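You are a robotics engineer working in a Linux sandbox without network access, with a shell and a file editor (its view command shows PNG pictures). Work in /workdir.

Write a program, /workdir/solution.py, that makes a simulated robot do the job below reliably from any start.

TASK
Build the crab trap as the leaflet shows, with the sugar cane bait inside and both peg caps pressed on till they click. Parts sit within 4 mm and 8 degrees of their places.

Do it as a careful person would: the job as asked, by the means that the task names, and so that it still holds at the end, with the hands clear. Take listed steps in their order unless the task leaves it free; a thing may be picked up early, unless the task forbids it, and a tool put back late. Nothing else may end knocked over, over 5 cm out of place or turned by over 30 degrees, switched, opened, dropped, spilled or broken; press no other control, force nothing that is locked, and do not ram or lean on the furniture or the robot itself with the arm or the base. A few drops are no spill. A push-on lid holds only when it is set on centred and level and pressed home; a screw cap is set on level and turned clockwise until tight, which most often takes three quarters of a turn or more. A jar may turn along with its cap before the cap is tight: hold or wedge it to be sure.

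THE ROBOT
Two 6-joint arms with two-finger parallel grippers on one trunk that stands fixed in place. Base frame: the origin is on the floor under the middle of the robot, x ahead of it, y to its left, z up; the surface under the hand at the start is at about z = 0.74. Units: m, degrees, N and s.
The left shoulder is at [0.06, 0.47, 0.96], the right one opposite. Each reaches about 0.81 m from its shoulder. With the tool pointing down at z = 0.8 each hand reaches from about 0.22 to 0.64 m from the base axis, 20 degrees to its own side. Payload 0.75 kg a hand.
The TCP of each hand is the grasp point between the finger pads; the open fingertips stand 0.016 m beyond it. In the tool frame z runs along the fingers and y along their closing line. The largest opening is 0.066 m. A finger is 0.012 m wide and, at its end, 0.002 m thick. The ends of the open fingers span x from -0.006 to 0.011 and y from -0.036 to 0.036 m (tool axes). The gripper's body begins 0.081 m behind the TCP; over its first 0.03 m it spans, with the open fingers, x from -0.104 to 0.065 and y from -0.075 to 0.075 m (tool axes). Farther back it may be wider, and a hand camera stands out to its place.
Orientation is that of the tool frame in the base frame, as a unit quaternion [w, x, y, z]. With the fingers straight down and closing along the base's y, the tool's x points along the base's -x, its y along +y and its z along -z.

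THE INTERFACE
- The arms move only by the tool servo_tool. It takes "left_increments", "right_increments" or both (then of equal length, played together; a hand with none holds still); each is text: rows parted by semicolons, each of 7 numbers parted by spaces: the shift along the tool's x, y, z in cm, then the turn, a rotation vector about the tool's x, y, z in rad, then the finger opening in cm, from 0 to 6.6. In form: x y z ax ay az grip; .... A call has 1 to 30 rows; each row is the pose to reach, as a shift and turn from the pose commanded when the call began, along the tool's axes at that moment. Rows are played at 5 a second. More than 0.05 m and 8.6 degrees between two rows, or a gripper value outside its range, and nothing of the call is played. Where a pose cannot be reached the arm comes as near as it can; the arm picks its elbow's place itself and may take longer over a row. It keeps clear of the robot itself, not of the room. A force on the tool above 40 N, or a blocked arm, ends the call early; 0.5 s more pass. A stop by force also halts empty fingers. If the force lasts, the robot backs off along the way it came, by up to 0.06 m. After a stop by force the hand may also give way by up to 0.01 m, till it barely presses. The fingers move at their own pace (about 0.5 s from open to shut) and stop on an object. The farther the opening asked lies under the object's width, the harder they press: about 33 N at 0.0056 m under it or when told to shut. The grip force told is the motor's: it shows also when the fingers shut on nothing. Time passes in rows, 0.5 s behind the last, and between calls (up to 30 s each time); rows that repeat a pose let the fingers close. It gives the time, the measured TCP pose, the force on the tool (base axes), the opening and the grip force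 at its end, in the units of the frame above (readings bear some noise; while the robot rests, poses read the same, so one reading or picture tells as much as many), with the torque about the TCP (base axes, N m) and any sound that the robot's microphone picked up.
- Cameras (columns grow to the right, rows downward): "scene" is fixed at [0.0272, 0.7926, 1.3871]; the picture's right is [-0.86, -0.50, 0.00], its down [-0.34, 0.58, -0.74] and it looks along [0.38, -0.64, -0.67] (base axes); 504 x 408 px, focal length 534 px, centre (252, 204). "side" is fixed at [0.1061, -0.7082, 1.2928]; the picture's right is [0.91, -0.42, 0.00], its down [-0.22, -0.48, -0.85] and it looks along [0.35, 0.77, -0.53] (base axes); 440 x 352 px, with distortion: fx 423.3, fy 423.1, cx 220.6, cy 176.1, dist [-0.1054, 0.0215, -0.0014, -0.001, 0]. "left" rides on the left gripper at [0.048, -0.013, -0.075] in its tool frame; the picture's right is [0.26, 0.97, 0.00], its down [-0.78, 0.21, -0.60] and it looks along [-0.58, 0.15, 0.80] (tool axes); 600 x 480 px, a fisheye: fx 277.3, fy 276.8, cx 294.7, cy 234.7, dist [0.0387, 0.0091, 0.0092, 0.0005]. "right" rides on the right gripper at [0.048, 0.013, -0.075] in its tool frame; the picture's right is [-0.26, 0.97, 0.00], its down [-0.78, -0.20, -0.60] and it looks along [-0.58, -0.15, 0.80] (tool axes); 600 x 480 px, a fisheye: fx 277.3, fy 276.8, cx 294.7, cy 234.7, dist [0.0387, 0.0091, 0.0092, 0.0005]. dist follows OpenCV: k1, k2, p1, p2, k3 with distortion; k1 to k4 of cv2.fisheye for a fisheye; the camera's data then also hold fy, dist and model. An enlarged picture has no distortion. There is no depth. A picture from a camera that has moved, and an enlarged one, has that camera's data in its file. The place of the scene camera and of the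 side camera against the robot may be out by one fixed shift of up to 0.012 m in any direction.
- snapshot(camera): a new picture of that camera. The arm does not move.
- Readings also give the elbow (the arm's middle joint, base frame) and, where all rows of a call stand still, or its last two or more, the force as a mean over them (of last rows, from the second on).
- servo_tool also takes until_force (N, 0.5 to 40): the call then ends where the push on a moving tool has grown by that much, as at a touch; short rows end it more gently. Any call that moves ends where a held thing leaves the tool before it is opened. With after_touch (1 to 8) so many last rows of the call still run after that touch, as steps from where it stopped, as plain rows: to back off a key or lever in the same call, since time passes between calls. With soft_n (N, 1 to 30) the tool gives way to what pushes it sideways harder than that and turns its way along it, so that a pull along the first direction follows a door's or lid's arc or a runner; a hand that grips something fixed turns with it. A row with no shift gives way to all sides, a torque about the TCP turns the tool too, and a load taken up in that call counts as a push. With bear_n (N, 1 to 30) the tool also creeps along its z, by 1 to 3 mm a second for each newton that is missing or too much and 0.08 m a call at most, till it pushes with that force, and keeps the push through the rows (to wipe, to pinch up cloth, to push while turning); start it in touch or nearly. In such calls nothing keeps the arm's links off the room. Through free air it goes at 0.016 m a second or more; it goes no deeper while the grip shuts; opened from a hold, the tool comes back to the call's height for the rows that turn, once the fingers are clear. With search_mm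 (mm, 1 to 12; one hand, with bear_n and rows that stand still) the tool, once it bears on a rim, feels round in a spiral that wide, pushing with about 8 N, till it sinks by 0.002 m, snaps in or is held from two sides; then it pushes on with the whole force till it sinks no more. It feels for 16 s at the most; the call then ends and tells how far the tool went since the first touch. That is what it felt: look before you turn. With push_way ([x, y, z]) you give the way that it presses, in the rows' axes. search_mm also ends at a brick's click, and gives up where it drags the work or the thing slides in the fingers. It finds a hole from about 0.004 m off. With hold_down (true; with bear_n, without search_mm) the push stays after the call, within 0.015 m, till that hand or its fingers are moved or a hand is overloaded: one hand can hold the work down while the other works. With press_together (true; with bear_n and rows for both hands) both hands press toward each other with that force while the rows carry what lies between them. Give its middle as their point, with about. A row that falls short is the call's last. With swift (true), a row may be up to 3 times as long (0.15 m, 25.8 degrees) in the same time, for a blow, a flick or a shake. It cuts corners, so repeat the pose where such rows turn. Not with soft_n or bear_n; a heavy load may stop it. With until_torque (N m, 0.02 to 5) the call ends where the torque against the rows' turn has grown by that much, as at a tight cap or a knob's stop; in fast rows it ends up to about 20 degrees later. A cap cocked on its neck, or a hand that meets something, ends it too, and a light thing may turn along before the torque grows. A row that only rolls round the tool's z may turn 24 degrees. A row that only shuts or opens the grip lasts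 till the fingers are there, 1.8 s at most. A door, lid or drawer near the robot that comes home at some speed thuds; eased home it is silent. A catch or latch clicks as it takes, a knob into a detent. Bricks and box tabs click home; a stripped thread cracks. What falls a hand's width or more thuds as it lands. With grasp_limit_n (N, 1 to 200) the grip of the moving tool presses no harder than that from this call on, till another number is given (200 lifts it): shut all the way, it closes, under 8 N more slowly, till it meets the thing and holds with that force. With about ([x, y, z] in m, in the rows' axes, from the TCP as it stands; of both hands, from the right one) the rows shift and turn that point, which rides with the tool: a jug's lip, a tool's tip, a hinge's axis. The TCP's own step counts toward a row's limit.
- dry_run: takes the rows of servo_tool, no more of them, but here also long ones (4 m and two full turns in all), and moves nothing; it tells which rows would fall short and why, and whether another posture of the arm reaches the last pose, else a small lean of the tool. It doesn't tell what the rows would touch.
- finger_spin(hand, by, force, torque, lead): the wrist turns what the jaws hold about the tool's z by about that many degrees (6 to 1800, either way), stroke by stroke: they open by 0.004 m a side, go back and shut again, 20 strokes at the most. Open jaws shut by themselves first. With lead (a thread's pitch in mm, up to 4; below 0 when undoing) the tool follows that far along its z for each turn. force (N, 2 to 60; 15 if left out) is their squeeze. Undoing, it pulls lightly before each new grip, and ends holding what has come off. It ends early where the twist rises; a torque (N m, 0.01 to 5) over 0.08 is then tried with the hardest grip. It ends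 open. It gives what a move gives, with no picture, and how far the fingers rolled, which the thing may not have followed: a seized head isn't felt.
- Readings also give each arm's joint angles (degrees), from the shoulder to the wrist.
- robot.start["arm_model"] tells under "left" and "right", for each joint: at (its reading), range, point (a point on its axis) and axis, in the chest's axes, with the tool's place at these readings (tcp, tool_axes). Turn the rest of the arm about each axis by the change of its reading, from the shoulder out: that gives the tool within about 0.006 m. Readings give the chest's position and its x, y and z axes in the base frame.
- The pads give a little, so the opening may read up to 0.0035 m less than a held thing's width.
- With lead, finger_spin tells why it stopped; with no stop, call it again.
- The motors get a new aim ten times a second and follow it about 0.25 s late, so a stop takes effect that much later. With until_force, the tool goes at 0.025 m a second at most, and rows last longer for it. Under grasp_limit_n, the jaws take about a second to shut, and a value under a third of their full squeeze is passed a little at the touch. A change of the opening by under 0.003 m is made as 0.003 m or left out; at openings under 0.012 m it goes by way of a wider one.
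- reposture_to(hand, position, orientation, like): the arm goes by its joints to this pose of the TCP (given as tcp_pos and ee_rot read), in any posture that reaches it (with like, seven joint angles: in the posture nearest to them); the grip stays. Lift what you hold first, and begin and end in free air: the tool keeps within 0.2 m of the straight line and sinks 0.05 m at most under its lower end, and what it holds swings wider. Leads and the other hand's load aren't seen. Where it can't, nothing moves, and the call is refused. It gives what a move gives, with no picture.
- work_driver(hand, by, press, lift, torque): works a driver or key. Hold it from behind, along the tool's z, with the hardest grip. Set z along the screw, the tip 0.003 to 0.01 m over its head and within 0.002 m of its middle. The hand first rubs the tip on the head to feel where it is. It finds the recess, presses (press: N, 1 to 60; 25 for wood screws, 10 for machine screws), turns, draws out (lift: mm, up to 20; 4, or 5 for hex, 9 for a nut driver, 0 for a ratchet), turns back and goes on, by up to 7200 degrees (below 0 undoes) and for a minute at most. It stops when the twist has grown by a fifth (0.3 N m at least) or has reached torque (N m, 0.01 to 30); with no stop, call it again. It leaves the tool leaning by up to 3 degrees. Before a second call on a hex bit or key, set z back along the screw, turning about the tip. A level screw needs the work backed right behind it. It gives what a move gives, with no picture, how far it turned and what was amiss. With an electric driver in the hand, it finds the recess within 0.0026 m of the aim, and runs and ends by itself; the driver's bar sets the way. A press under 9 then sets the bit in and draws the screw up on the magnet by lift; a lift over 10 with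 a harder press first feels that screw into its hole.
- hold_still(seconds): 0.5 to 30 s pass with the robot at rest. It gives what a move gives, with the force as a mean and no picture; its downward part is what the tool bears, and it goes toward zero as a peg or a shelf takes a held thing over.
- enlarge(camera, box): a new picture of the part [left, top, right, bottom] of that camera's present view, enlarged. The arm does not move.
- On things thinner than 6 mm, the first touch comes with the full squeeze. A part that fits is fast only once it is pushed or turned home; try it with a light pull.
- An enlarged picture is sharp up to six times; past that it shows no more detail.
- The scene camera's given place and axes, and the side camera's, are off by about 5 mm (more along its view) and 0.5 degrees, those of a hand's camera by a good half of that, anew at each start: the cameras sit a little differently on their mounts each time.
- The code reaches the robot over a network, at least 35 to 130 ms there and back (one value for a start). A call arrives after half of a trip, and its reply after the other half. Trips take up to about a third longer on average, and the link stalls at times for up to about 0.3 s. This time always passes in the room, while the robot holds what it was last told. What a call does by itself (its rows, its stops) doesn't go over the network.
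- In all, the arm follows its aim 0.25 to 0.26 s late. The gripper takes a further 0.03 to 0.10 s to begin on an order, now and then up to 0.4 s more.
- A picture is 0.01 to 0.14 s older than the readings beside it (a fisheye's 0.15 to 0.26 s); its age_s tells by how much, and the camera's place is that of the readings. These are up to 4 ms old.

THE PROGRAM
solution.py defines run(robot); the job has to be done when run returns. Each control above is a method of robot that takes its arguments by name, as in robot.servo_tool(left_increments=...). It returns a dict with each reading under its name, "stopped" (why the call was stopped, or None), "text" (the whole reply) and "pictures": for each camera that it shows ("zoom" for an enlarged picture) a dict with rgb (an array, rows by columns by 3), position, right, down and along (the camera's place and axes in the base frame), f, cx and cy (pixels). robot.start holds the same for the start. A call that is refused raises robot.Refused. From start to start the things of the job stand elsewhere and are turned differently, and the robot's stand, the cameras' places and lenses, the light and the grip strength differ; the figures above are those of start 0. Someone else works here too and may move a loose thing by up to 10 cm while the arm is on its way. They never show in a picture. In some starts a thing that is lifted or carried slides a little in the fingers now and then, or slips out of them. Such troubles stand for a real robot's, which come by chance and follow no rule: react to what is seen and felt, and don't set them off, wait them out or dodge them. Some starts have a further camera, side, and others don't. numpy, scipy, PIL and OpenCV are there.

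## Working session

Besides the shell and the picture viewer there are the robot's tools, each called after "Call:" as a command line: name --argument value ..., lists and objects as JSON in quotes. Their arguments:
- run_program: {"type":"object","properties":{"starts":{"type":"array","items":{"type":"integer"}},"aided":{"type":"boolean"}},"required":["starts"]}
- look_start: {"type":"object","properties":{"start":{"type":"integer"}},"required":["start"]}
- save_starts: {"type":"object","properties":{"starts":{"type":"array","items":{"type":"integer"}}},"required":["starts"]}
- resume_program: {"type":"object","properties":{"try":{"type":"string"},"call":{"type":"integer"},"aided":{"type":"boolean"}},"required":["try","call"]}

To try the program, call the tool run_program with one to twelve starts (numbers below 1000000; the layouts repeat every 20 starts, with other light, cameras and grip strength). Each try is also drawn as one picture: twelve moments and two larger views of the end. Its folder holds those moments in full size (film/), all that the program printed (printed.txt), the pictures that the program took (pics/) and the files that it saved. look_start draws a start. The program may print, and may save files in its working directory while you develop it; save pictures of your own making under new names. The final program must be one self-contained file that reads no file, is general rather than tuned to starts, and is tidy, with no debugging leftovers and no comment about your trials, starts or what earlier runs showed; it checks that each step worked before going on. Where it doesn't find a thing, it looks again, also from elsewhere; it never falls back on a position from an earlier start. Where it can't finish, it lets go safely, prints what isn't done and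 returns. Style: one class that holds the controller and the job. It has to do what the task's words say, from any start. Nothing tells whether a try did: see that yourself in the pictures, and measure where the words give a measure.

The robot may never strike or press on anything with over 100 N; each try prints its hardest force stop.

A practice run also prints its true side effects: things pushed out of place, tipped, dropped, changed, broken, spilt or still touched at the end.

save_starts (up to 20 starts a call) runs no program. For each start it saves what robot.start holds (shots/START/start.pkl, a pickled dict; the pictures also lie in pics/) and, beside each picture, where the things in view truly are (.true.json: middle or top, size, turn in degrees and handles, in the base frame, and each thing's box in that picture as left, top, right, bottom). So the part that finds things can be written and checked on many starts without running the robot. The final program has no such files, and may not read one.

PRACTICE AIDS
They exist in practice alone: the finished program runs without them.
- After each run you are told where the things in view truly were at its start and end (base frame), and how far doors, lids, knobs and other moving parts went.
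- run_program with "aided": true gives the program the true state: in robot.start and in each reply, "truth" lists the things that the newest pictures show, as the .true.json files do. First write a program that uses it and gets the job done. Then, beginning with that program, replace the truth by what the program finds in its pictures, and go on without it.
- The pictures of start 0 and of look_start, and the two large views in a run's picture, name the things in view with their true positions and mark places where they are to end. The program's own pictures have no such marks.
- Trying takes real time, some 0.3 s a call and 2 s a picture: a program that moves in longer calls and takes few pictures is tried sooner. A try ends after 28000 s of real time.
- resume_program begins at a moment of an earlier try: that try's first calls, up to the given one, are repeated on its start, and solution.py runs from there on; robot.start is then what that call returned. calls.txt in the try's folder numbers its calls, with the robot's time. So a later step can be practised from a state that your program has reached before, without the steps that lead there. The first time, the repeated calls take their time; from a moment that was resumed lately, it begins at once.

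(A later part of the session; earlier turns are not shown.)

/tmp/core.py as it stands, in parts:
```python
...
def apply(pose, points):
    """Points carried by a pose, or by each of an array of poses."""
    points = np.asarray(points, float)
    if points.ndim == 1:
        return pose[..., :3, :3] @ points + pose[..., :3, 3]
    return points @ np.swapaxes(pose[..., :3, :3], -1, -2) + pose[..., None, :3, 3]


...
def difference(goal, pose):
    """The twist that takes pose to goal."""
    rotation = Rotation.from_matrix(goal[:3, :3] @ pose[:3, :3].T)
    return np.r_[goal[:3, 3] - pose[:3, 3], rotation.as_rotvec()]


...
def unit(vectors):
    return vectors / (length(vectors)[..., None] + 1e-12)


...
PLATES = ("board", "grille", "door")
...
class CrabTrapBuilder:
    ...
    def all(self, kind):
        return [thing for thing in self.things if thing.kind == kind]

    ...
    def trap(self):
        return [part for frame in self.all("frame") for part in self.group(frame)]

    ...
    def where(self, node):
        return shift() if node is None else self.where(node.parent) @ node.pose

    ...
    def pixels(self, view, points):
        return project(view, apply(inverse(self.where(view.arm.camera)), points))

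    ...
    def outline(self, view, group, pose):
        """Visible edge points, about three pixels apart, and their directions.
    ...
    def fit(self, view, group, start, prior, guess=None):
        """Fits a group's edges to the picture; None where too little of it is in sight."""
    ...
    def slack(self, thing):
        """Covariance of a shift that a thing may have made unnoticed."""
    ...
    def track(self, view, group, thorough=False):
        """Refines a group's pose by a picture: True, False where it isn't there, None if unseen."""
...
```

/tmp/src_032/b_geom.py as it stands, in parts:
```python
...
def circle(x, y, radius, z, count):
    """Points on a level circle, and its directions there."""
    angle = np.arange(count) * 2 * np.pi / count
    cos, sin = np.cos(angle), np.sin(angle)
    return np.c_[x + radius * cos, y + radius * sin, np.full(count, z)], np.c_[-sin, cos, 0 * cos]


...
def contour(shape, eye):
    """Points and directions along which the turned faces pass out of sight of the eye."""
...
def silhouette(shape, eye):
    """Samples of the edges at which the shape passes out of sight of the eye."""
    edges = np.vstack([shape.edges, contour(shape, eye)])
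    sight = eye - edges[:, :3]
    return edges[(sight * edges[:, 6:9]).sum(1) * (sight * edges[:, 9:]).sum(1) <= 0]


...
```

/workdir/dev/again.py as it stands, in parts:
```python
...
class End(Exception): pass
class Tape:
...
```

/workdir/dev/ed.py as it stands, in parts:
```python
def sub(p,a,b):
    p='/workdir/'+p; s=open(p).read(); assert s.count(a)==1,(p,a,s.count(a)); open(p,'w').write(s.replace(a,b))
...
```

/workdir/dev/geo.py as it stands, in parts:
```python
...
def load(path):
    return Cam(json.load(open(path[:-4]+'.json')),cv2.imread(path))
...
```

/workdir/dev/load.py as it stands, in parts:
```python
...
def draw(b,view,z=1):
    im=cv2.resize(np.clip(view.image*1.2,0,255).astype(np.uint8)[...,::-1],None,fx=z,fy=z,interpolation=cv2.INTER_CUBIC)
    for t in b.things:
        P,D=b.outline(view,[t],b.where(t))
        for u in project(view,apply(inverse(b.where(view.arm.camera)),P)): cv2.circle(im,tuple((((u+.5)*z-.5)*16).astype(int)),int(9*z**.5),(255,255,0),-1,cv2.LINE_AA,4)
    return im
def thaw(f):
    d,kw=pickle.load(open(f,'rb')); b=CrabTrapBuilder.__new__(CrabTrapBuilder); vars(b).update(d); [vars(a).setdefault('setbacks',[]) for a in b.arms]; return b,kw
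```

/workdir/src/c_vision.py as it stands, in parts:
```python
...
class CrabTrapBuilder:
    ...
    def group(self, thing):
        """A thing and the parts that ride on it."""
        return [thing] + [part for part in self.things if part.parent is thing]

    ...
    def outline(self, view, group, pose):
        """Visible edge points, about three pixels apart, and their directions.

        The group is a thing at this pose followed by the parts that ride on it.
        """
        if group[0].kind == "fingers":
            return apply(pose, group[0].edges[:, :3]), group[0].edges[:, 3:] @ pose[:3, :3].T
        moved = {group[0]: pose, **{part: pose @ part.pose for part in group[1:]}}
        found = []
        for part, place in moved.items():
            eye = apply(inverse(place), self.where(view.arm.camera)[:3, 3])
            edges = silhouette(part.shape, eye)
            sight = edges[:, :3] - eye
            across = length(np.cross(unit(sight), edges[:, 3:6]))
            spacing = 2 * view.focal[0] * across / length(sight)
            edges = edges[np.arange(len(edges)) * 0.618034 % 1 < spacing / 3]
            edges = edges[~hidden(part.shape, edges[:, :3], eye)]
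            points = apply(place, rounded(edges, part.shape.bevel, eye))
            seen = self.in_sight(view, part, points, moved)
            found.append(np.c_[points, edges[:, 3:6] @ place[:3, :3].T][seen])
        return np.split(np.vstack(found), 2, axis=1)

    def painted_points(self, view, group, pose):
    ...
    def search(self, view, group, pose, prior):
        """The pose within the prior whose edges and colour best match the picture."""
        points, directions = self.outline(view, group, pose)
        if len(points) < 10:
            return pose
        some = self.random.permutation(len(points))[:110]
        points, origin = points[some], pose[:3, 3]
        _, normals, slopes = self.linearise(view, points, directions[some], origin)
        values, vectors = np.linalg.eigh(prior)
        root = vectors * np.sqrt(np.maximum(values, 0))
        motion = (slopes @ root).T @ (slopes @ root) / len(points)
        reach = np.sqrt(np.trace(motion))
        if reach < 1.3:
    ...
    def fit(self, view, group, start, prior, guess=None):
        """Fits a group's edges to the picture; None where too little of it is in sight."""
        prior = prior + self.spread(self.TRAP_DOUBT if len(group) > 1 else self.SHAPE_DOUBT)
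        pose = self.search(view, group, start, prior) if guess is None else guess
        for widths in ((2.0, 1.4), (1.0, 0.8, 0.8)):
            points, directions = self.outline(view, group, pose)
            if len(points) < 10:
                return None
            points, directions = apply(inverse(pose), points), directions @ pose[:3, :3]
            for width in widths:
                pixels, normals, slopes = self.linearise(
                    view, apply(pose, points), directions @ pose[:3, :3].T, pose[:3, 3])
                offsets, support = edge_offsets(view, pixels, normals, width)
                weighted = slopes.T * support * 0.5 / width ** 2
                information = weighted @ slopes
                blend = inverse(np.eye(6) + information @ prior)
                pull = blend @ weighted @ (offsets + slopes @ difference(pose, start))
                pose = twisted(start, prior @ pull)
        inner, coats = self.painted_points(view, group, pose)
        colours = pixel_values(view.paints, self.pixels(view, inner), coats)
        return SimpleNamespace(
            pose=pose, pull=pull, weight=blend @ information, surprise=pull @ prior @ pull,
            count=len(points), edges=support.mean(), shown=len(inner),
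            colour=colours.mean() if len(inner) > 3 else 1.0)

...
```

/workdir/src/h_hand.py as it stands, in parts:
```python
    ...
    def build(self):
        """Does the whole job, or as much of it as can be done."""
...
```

View /tmp/m.png

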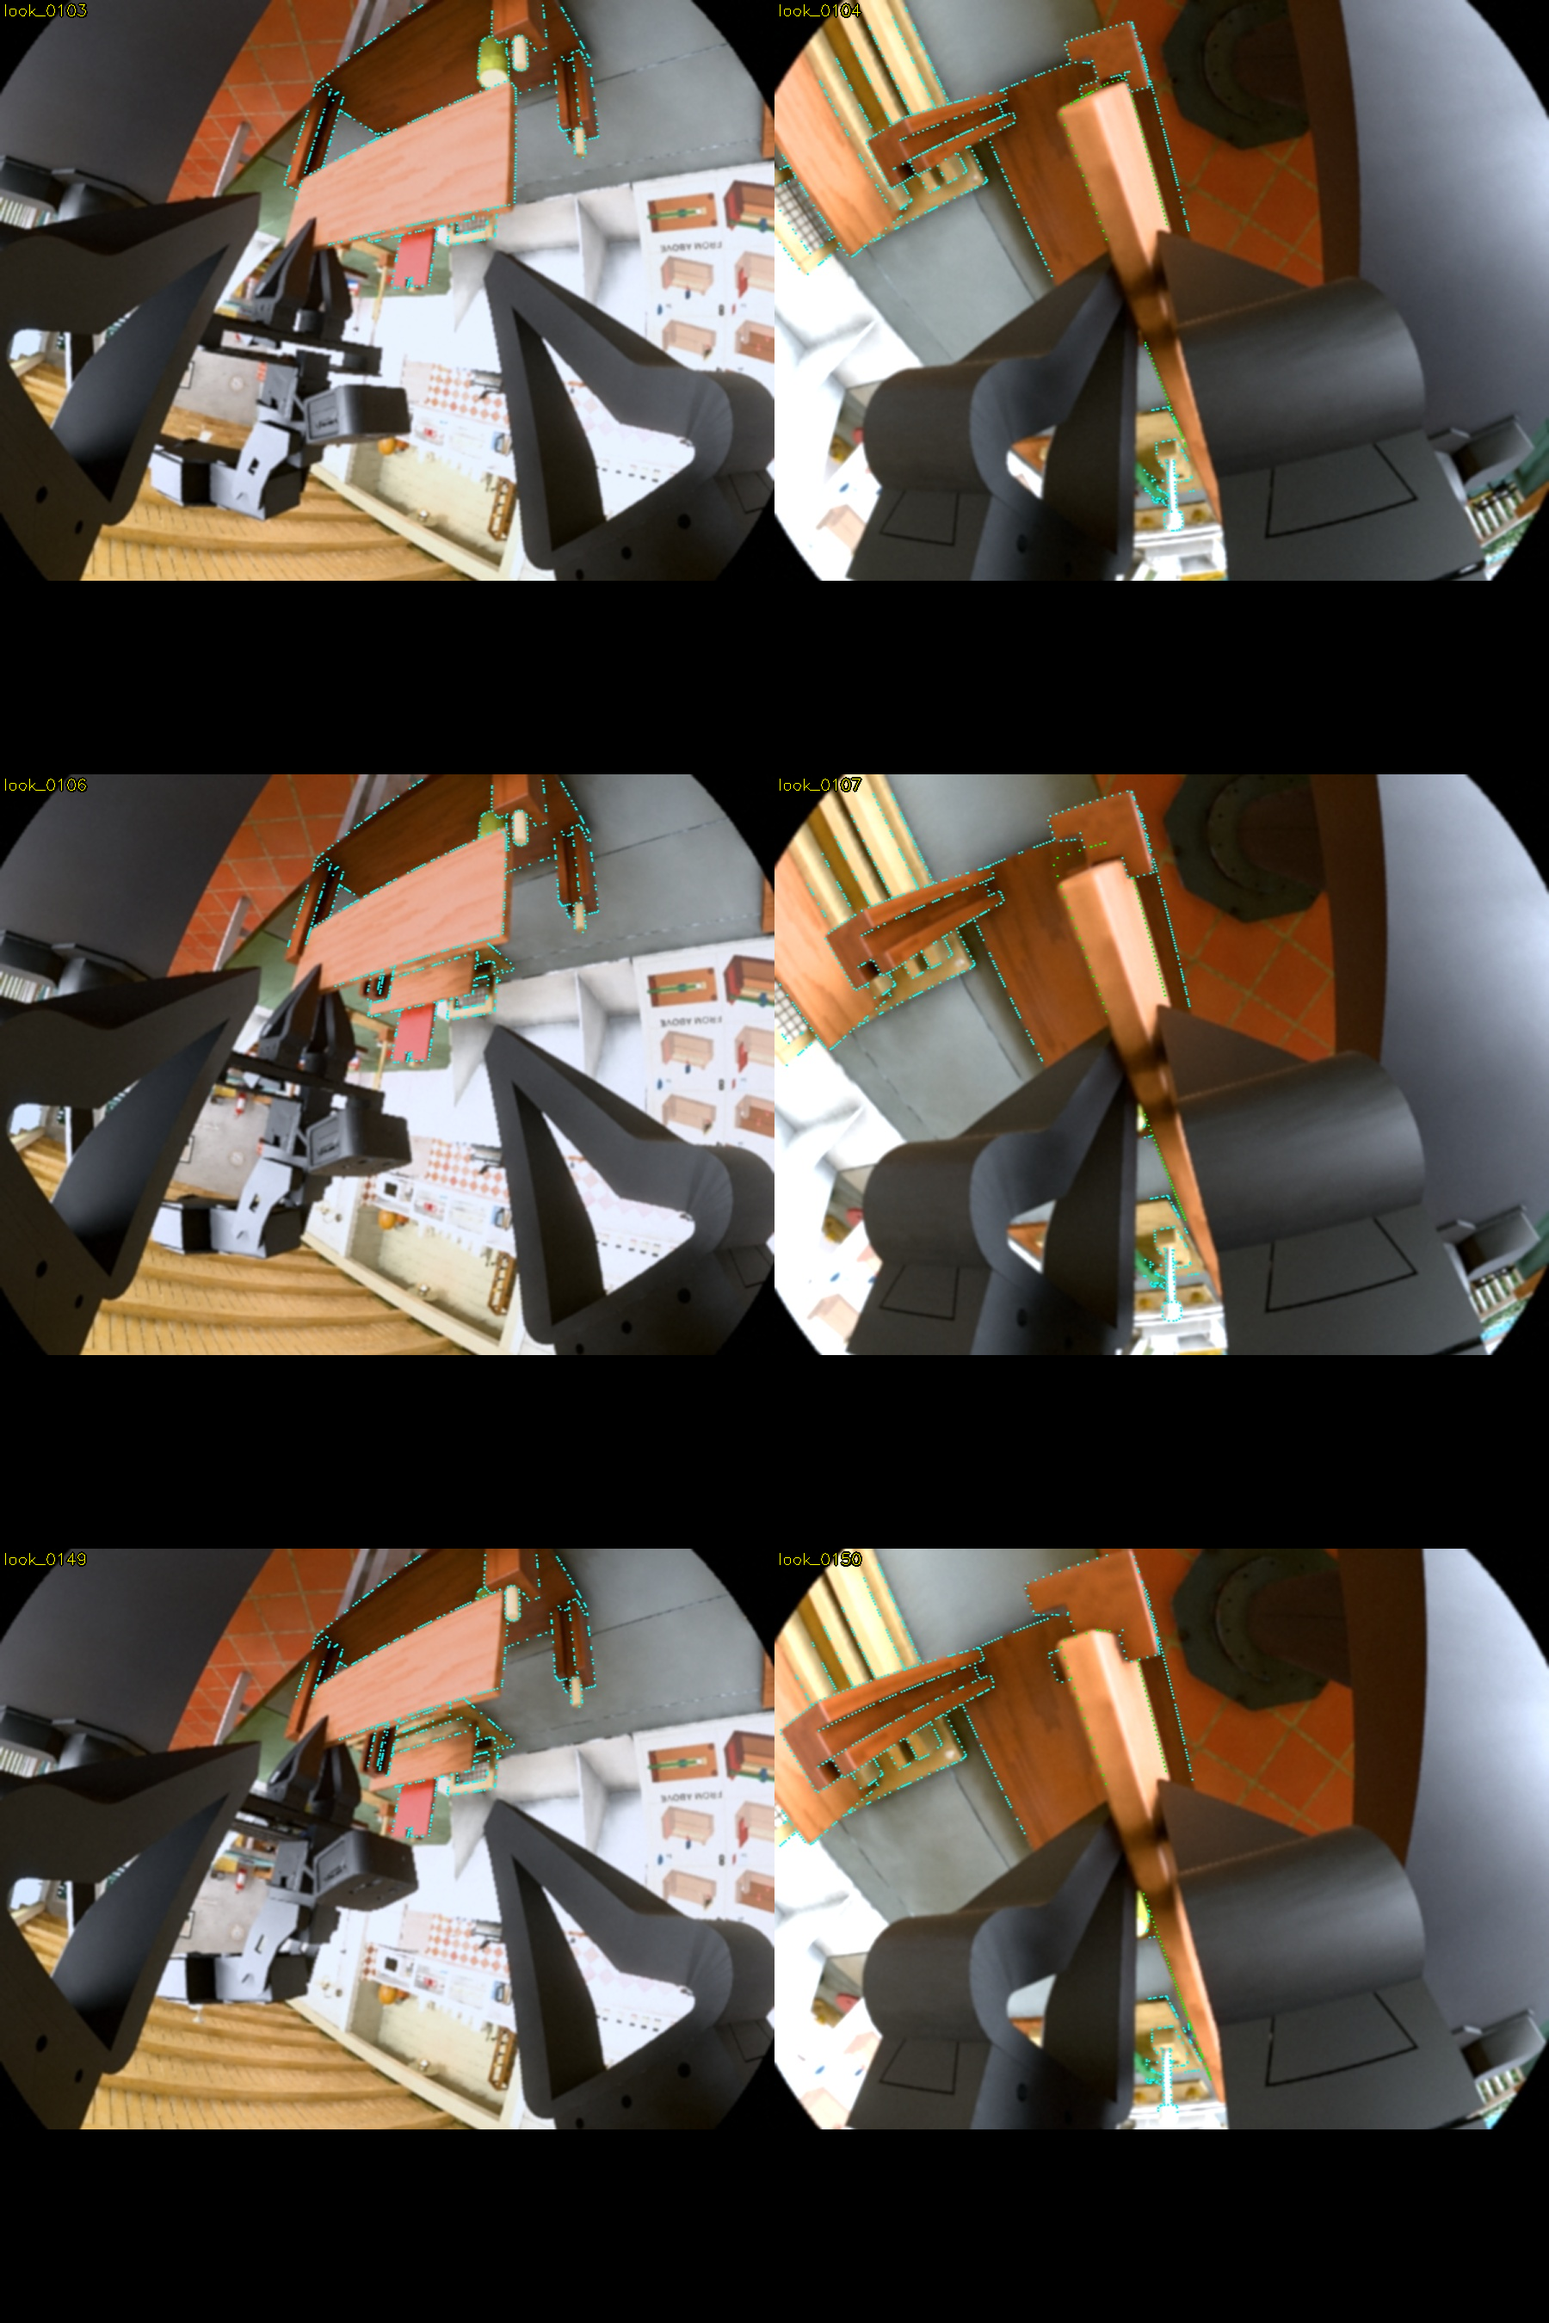

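```bash
cd /workdir; cat > dev/t_replay.py <<'EOF'
from again import *
import sys
run,n=sys.argv[1],int(sys.argv[2])
class B(CrabTrapBuilder):
    def view(s,arm,picture=None):
        v=super().view(arm,picture)
        if s.robot.n==n:
            pickle.dump(({k:x for k,x in vars(s).items() if k not in('robot','reply')},dict(view=v,truth=s.robot.C[n-1][2].get('truth'))),open(f'/tmp/{run}_{n}.pkl','wb')); raise End()
        return v
try: B(Tape(run)).build()
except End as e: print('end',e)
EOF
cd dev; time python3 t_replay.py 033_start148 106; ls -la /tmp/033_start148_106.pkl; sed -n '/^def silhouette/,/^def hidden/p' ../src/b_geom.py;  sed -n '/^def edge_map/,/^def paint_map/p' ../src/b_geom.py
```

```text
end 
-rw-r--r-- 1 agent agent 18273569 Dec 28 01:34 /tmp/033_start148_106.pkl
def silhouette(shape, eye):
    """Samples of the edges at which the shape passes out of sight of the eye."""
    edges = np.vstack([shape.edges, contour(shape, eye)])
    sight = eye - edges[:, :3]
    return edges[(sight * edges[:, 6:9]).sum(1) * (sight * edges[:, 9:]).sum(1) <= 0]


def rounded(edges, bevel, eye):
    """Where the eye sees edge samples, given that the edges are rounded off."""
    points, along, first, second = np.split(edges, 4, axis=1)
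    corner, grazing = first + second, unit(np.cross(along, eye - points))
    return points + bevel * (grazing * np.sign((grazing * corner).sum(1))[:, None] - corner)


def hidden(shape, points, eye):
def edge_map(view, blur):
    """Edge strength above its surroundings, blurred, for each of eight directions."""
    if not view.edges:
        gx, gy = (cv2.Sobel(view.image, cv2.CV_32F, *order) / 4 for order in ((1, 0), (0, 1)))
        xx, xy, yy = (gx * gx).sum(2), (gx * gy).sum(2), (gy * gy).sum(2)
        faint = 10 + 0.12 * view.image.mean(2)
        layers = []
        for angle in np.arange(8) * np.pi / 8:
            cos, sin = float(np.cos(angle)), float(np.sin(angle))
            square = np.maximum(cos * cos * xx + 2 * cos * sin * xy + sin * sin * yy, 0)
            layers.append((square / (xx + yy + 1e-3)) ** 4 * square / (square + faint ** 2))
        view.edges[0] = np.dstack(layers) * view.clear[..., None]
    if blur not in view.edges:
        near = cv2.GaussianBlur(view.edges[0], (0, 0), blur)
        view.edges[blur] = (near - cv2.blur(near, (round(8 * blur) + 9,) * 2)) * view.clear[..., None]
    return view.edges[blur]


def paint_map(view):
real	0m47.370s
user	0m43.780s
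sys	0m2.466s
```

```bash
cd /workdir/dev; sed -n '/^def edge_offsets/,/^def [a-z]*(/p' ../src/b_geom.py | head -40; cat > /tmp/t1.py <<'EOF'
import sys; sys.path.insert(0,'/workdir/dev')
from load import *
b,kw=thaw('/tmp/033_start148_106.pkl'); v=kw['view']; v.arm=next(a for a in b.arms if a.hand==v.arm.hand)
print([ (t['name'],t['centre'],t['yaw'],t['tilt'],t['foot_top_z']) for t in kw['truth'] if t['name'] in('side board','trap frame')])
t=b.arms[1].held
b.track(v,b.trap(),True); b.track(v,[b.all('frame')[0]])
link=b.link(v,t); prior=link@b.covariance@link.T; own=link[:,t.slot]
print(np.sqrt(np.diag(prior))*[1,1,1,57.3,57.3,57.3])
f=b.fit(v,[t],b.where(t),prior); w=b.fit(v,[t],b.where(t),prior+own@b.slack(t)@own.T)
ims=[]
for pose in (b.where(t),f.pose,w.pose):
    print(apply(pose,t.shape.middle),difference(pose,b.where(t))*[1,1,1,57.3,57.3,57.3])
    z=5; im=cv2.resize(np.clip(v.image*1.2,0,255).astype(np.uint8)[...,::-1],None,fx=z,fy=z,interpolation=cv2.INTER_CUBIC)
    for g,p,c in(([t],pose,(0,160,0)),([b.all('frame')[0]],b.all('frame')[0].pose,(255,255,0))):
        for u in b.pixels(v,b.outline(v,g,p)[0]): cv2.circle(im,tuple((((u+.5)*z-.5)*16).astype(int)),26,c,-1,cv2.LINE_AA,4)
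    ims.append(im[20*z:180*z,210*z:430*z])
print(f.edges,w.edges,b.all('frame')[0].pose[:3,3])
cv2.imwrite('/tmp/m.png',np.vstack(ims))
EOF
python3 /tmp/t1.py
```

```text
def edge_offsets(view, pixels, normals, width):
    """How far along their normals the picture's edges lie from the pixels, with weights."""
    reach = np.ceil(2.5 * width) + 1.5
    steps = np.arange(-reach, reach + 0.1, 0.5)
    across = pixels[:, None] + steps[:, None] * normals[:, None]
    along = normals[:, None, ::-1] * (1, -1)
    profile = np.mean([cv2.remap(view.image, (across + k * along).astype(np.float32), None,
                                 cv2.INTER_LINEAR, borderMode=cv2.BORDER_REPLICATE)
                       for k in range(-2, 3)], axis=0)
    slope = length(profile[:, 4:] - profile[:, :-4])
    before, here, after = slope[:, :-2], slope[:, 1:-1], slope[:, 2:]
    peak = (here >= before) & (here > after)
    place = steps[3:-3] + peak * 0.25 * (before - after) / np.minimum(before - 2 * here + after, -1e-6)
    faint = 7 + 0.1 * profile[:, 3:-3].mean(2)
    support = peak * here ** 2 / (here ** 2 + faint ** 2) * np.exp(-0.5 * (place / width) ** 2)
    total = support.sum(1)
    return (support * place).sum(1) / (total + 1e-9), total / (total + 0.2)


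def edge_map(view, blur):
    """Edge strength above its surroundings, blurred, for each of eight directions."""
    if not view.edges:
        gx, gy = (cv2.Sobel(view.image, cv2.CV_32F, *order) / 4 for order in ((1, 0), (0, 1)))
        xx, xy, yy = (gx * gx).sum(2), (gx * gy).sum(2), (gy * gy).sum(2)
        faint = 10 + 0.12 * view.image.mean(2)
        layers = []
        for angle in np.arange(8) * np.pi / 8:
            cos, sin = float(np.cos(angle)), float(np.sin(angle))
            square = np.maximum(cos * cos * xx + 2 * cos * sin * xy + sin * sin * yy, 0)
            layers.append((square / (xx + yy + 1e-3)) ** 4 * square / (square + faint ** 2))
        view.edges[0] = np.dstack(layers) * view.clear[..., None]
    if blur not in view.edges:
        near = cv2.GaussianBlur(view.edges[0], (0, 0), blur)
        view.edges[blur] = (near - cv2.blur(near, (round(8 * blur) + 9,) * 2)) * view.clear[..., None]
    return view.edges[blur]


def paint_map(view):
    """How well each pixel has each of the colours, from 0 to 1.

[('trap frame', [0.336, 0.049, 0.806], -93.0, 0, [0.74, 0.872]), ('side board', [0.288, 0.051, 0.88], -92.0, 1, [0.841, 0.92]), ('side board', [0.5, -0.135, 0.785], -90.0, 0, [0.748, 0.823])]
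[0.43 0.62 0.62 0.44 0.15 0.12]
[295.01  47.66 878.16] [0. 0. 0. 0. 0. 0.]
[295.58  47.4  876.75] [ 0.8  -0.57 -1.41 -0.47 -0.35 -0.13]
[295.93  42.68 875.5 ] [ 1.53 -5.08 -2.65 -0.15 -0.94 -0.23]
0.6680030691253576 0.7982594260940684 [342.49  46.47 740.04]
```

View /tmp/m.png

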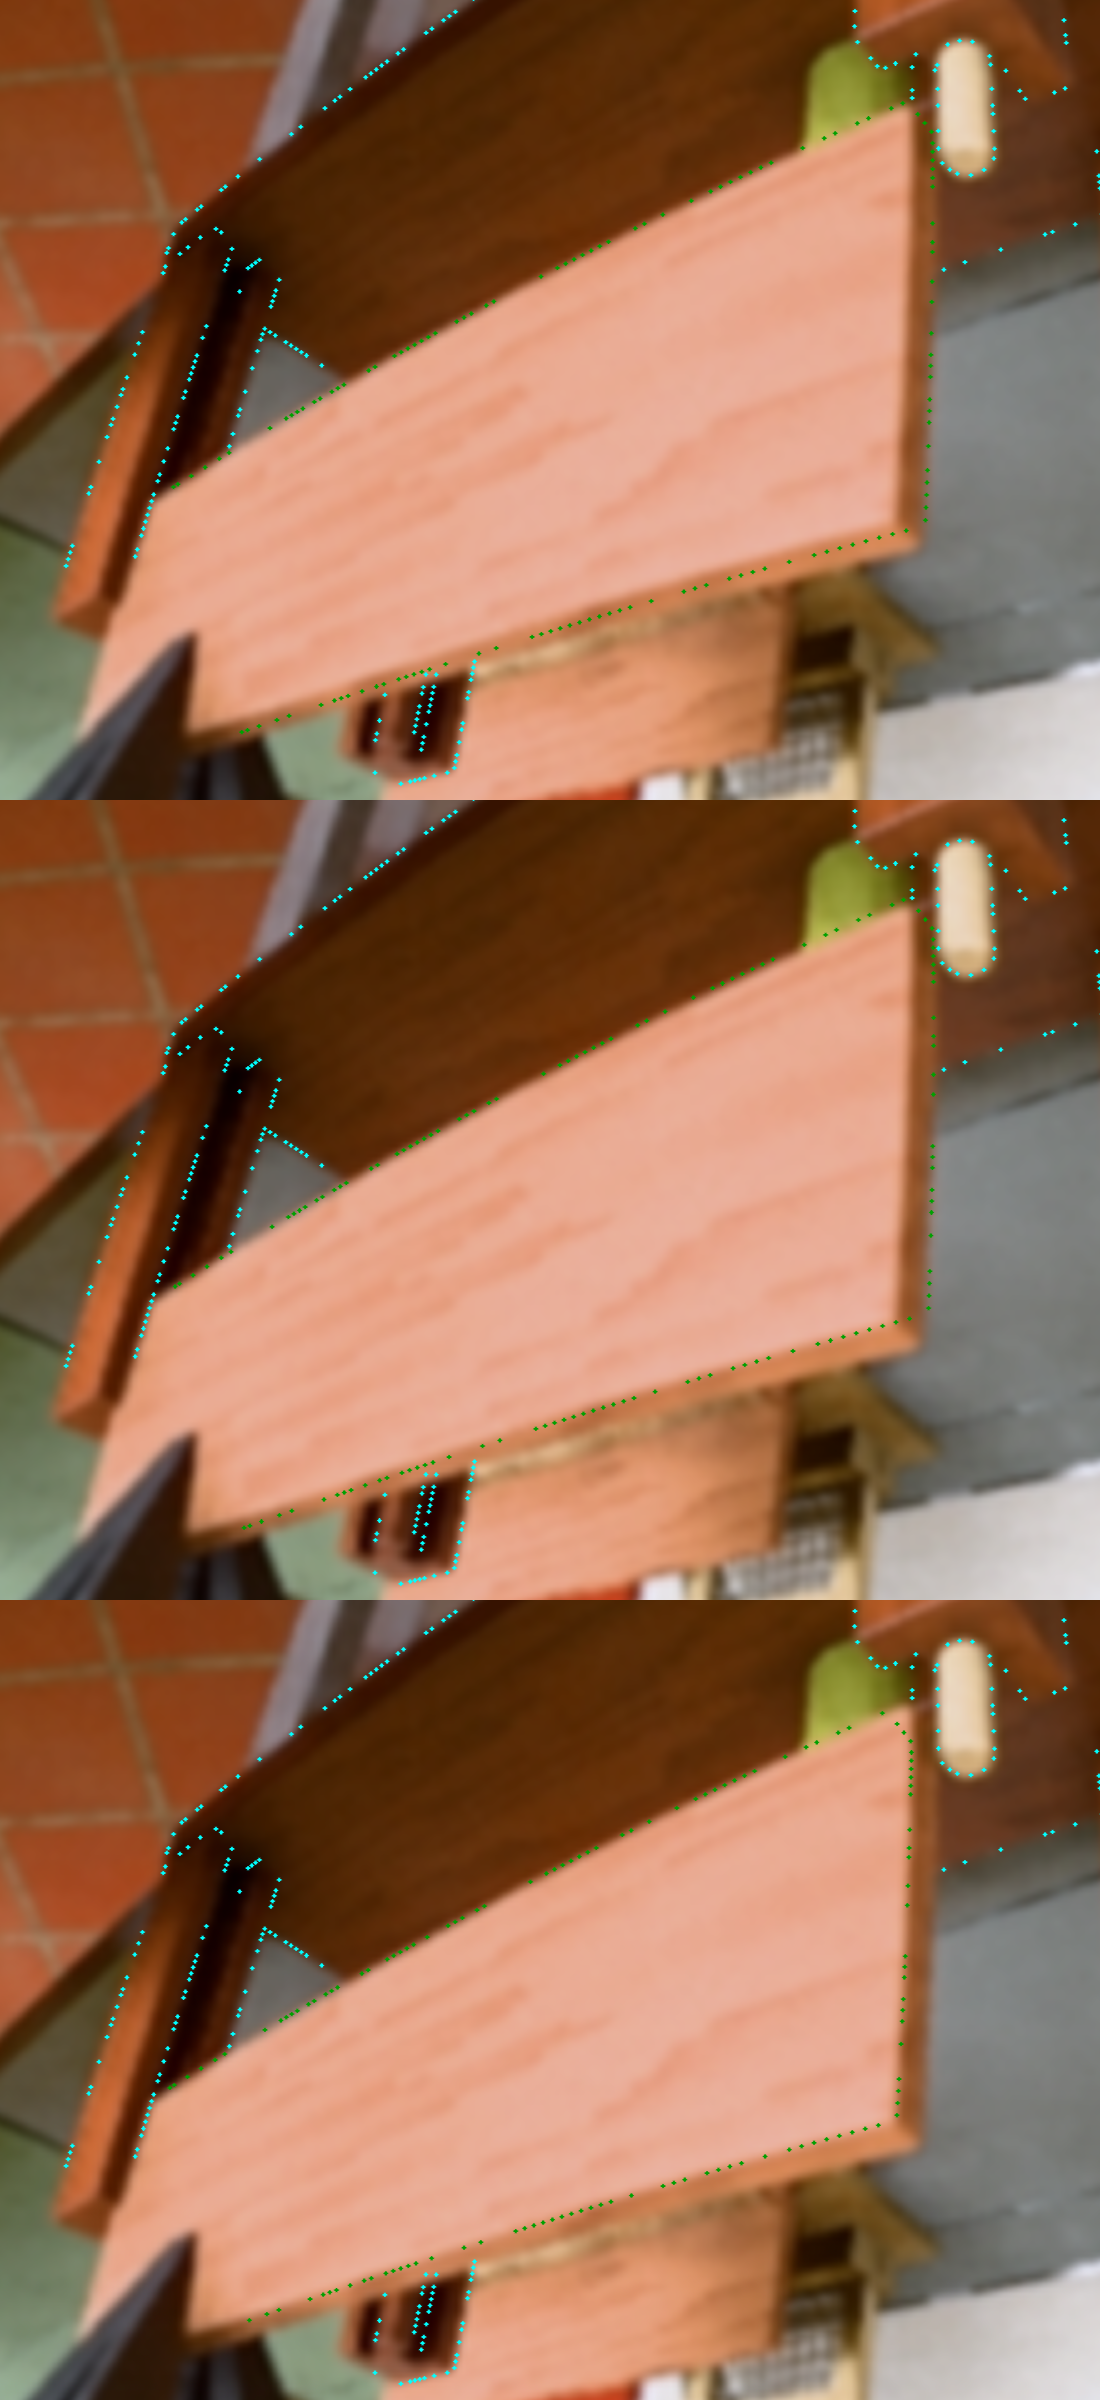

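```bash
cd /workdir; cp -r src /tmp/src_033b; grep -n "outline(\|silhouette(\|rounded(" src/*.py dev/harness.py dev/load.py; cat > /tmp/e3.py <<'EOF'
import sys; sys.path.insert(0,'/workdir/dev')
from ed import sub
sub('src/b_geom.py','''def silhouette(shape, eye):
    """Samples of the edges at which the shape passes out of sight of the eye."""
    edges = np.vstack([shape.edges, contour(shape, eye)])
    sight = eye - edges[:, :3]
    return edges[(sight * edges[:, 6:9]).sum(1) * (sight * edges[:, 9:]).sum(1) <= 0]


def rounded(edges, bevel, eye):
    """Where the eye sees edge samples, given that the edges are rounded off."""
    points, along, first, second = np.split(edges, 4, axis=1)
    corner, grazing = first + second, unit(np.cross(along, eye - points))
    return points + bevel * (grazing * np.sign((grazing * corner).sum(1))[:, None] - corner)
''','''def facing(edges, eye):
    """For edge samples: 0 where the shape passes out of sight, 1 at a crease, -1 at the back."""
    first, second = (((eye - edges[:, :3]) * edges[:, i:i + 3]).sum(1) for i in (6, 9))
    return np.sign(first) * (first * second > 0)


def rounded(edges, bevel, eye):
    """Where the eye sees edge samples, given that the edges are rounded off."""
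    points, along, first, second = np.split(edges, 4, axis=1)
    corner, grazing = first + second, unit(np.cross(along, eye - points))
    outward = grazing * np.sign((grazing * corner).sum(1))[:, None]
    outward = np.where(facing(edges, eye)[:, None] > 0, unit(corner), outward)
    return points + bevel * (outward - corner)
''')
sub('src/c_vision.py','''        """Visible edge points, about three pixels apart, and their directions.

        The group is a thing at this pose followed by the parts that ride on it.
        """
        if group[0].kind == "fingers":
            return apply(pose, group[0].edges[:, :3]), group[0].edges[:, 3:] @ pose[:3, :3].T
''','''        """Visible edge points, about three pixels apart, their directions, and which are outer.

        The group is a thing at this pose followed by the parts that ride on it. A held plate's
        creases count too, lest they be taken for the outer edges close beside them.
        """
        if group[0].kind == "fingers":
            points, directions = np.split(group[0].edges, 2, axis=1)
            return apply(pose, points), directions @ pose[:3, :3].T, np.ones(len(points), bool)
''')
sub('src/c_vision.py','''            edges = silhouette(part.shape, eye)
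''','''            edges = np.vstack([part.shape.edges, contour(part.shape, eye)])
            edges = edges[np.isin(facing(edges, eye), (0, self.creased(part)))]
''')
sub('src/c_vision.py','''            found.append(np.c_[points, edges[:, 3:6] @ place[:3, :3].T][seen])
        return np.split(np.vstack(found), 2, axis=1)
''','''            found.append(np.c_[points, edges[:, 3:6] @ place[:3, :3].T, facing(edges, eye)][seen])
        found = np.vstack(found)
        return found[:, :3], found[:, 3:6], found[:, 6] == 0

    def creased(self, part):
        return part.kind in PLATES and any(part is arm.held for arm in self.arms)
''')
sub('src/c_vision.py','''        points, directions = self.outline(view, group, pose)
        if len(points) < 10:
            return pose''','''        points, directions, _ = self.outline(view, group, pose)
        if len(points) < 10:
            return pose''')
sub('src/c_vision.py','''            points, directions = self.outline(view, group, pose)
            if len(points) < 10:
                return None''','''            points, directions, outer = self.outline(view, group, pose)
            if outer.sum() < 10:
                return None''')
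sub('src/c_vision.py','''count=len(points), edges=support.mean(),''','''count=outer.sum(), edges=support[outer].mean(),''')
sub('dev/load.py','P,D=b.outline(view,[t],b.where(t))','P=b.outline(view,[t],b.where(t))[0]')
EOF
python3 /tmp/e3.py; sed -n '/^def contour/,/^def facing/p' src/b_geom.py; sed -i 's/b,kw=thaw/b,kw=thaw/' /tmp/t1.py; python3 /tmp/t1.py
```

```text
src/b_geom.py:117:def silhouette(shape, eye):
src/b_geom.py:124:def rounded(edges, bevel, eye):
src/c_vision.py:197:    def outline(self, view, group, pose):
src/c_vision.py:208:            edges = silhouette(part.shape, eye)
src/c_vision.py:214:            points = apply(place, rounded(edges, part.shape.bevel, eye))
src/c_vision.py:240:        points, directions = self.outline(view, group, pose)
src/c_vision.py:279:            points, directions = self.outline(view, group, pose)
src/d_find.py:55:    def grounded(self, thing, poses):
src/d_find.py:91:        poses = self.grounded(thing, poses[distance < 545 + 0.4 * length(shape.size)])
src/d_find.py:120:        return self.grounded(thing, poses)
dev/harness.py:44:                for u in project(v,apply(inverse(s.where(v.arm.camera)),s.outline(v,[t],s.where(t))[0])): cv2.circle(im,tuple((((u+.5)*1.5-.5)*16).astype(int)),10,(0,255,0) if t is v.arm.held else (255,255,0),-1,cv2.LINE_AA,4)
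dev/load.py:17:        P,D=b.outline(view,[t],b.where(t))
def contour(shape, eye):
    """Points and directions along which the turned faces pass out of sight of the eye."""
    x, y, radius, z, run, rise = shape.faces.T
    dx, dy = eye[0] - x, eye[1] - y
    cosine = (radius + run / rise * (eye[2] - z)) / (np.hypot(dx, dy) + 1e-9)
    found = []
    for side in (1, -1):
        angle = np.arctan2(dy, dx) + side * np.arccos(np.clip(cosine, -1, 1))
        cos, sin = np.cos(angle), np.sin(angle)
        found.append(np.c_[x + radius * cos, y + radius * sin, z,
                           run * cos, run * sin, rise][abs(cosine) < 1])
    return np.pad(np.vstack(found), ((0, 0), (0, 6)))


def facing(edges, eye):
[('trap frame', [0.336, 0.049, 0.806], -93.0, 0, [0.74, 0.872]), ('side board', [0.288, 0.051, 0.88], -92.0, 1, [0.841, 0.92]), ('side board', [0.5, -0.135, 0.785], -90.0, 0, [0.748, 0.823])]
[0.43 0.62 0.62 0.44 0.15 0.12]
[295.01  47.66 878.16] [0. 0. 0. 0. 0. 0.]
[294.59  48.59 880.36] [-0.7   1.51  2.2   0.89  0.43  0.21]
[293.73  49.68 881.49] [-1.8   2.69  3.35  1.02  0.8   0.64]
0.752633649834685 0.767798163367262 [342.49  46.47 740.04]
```

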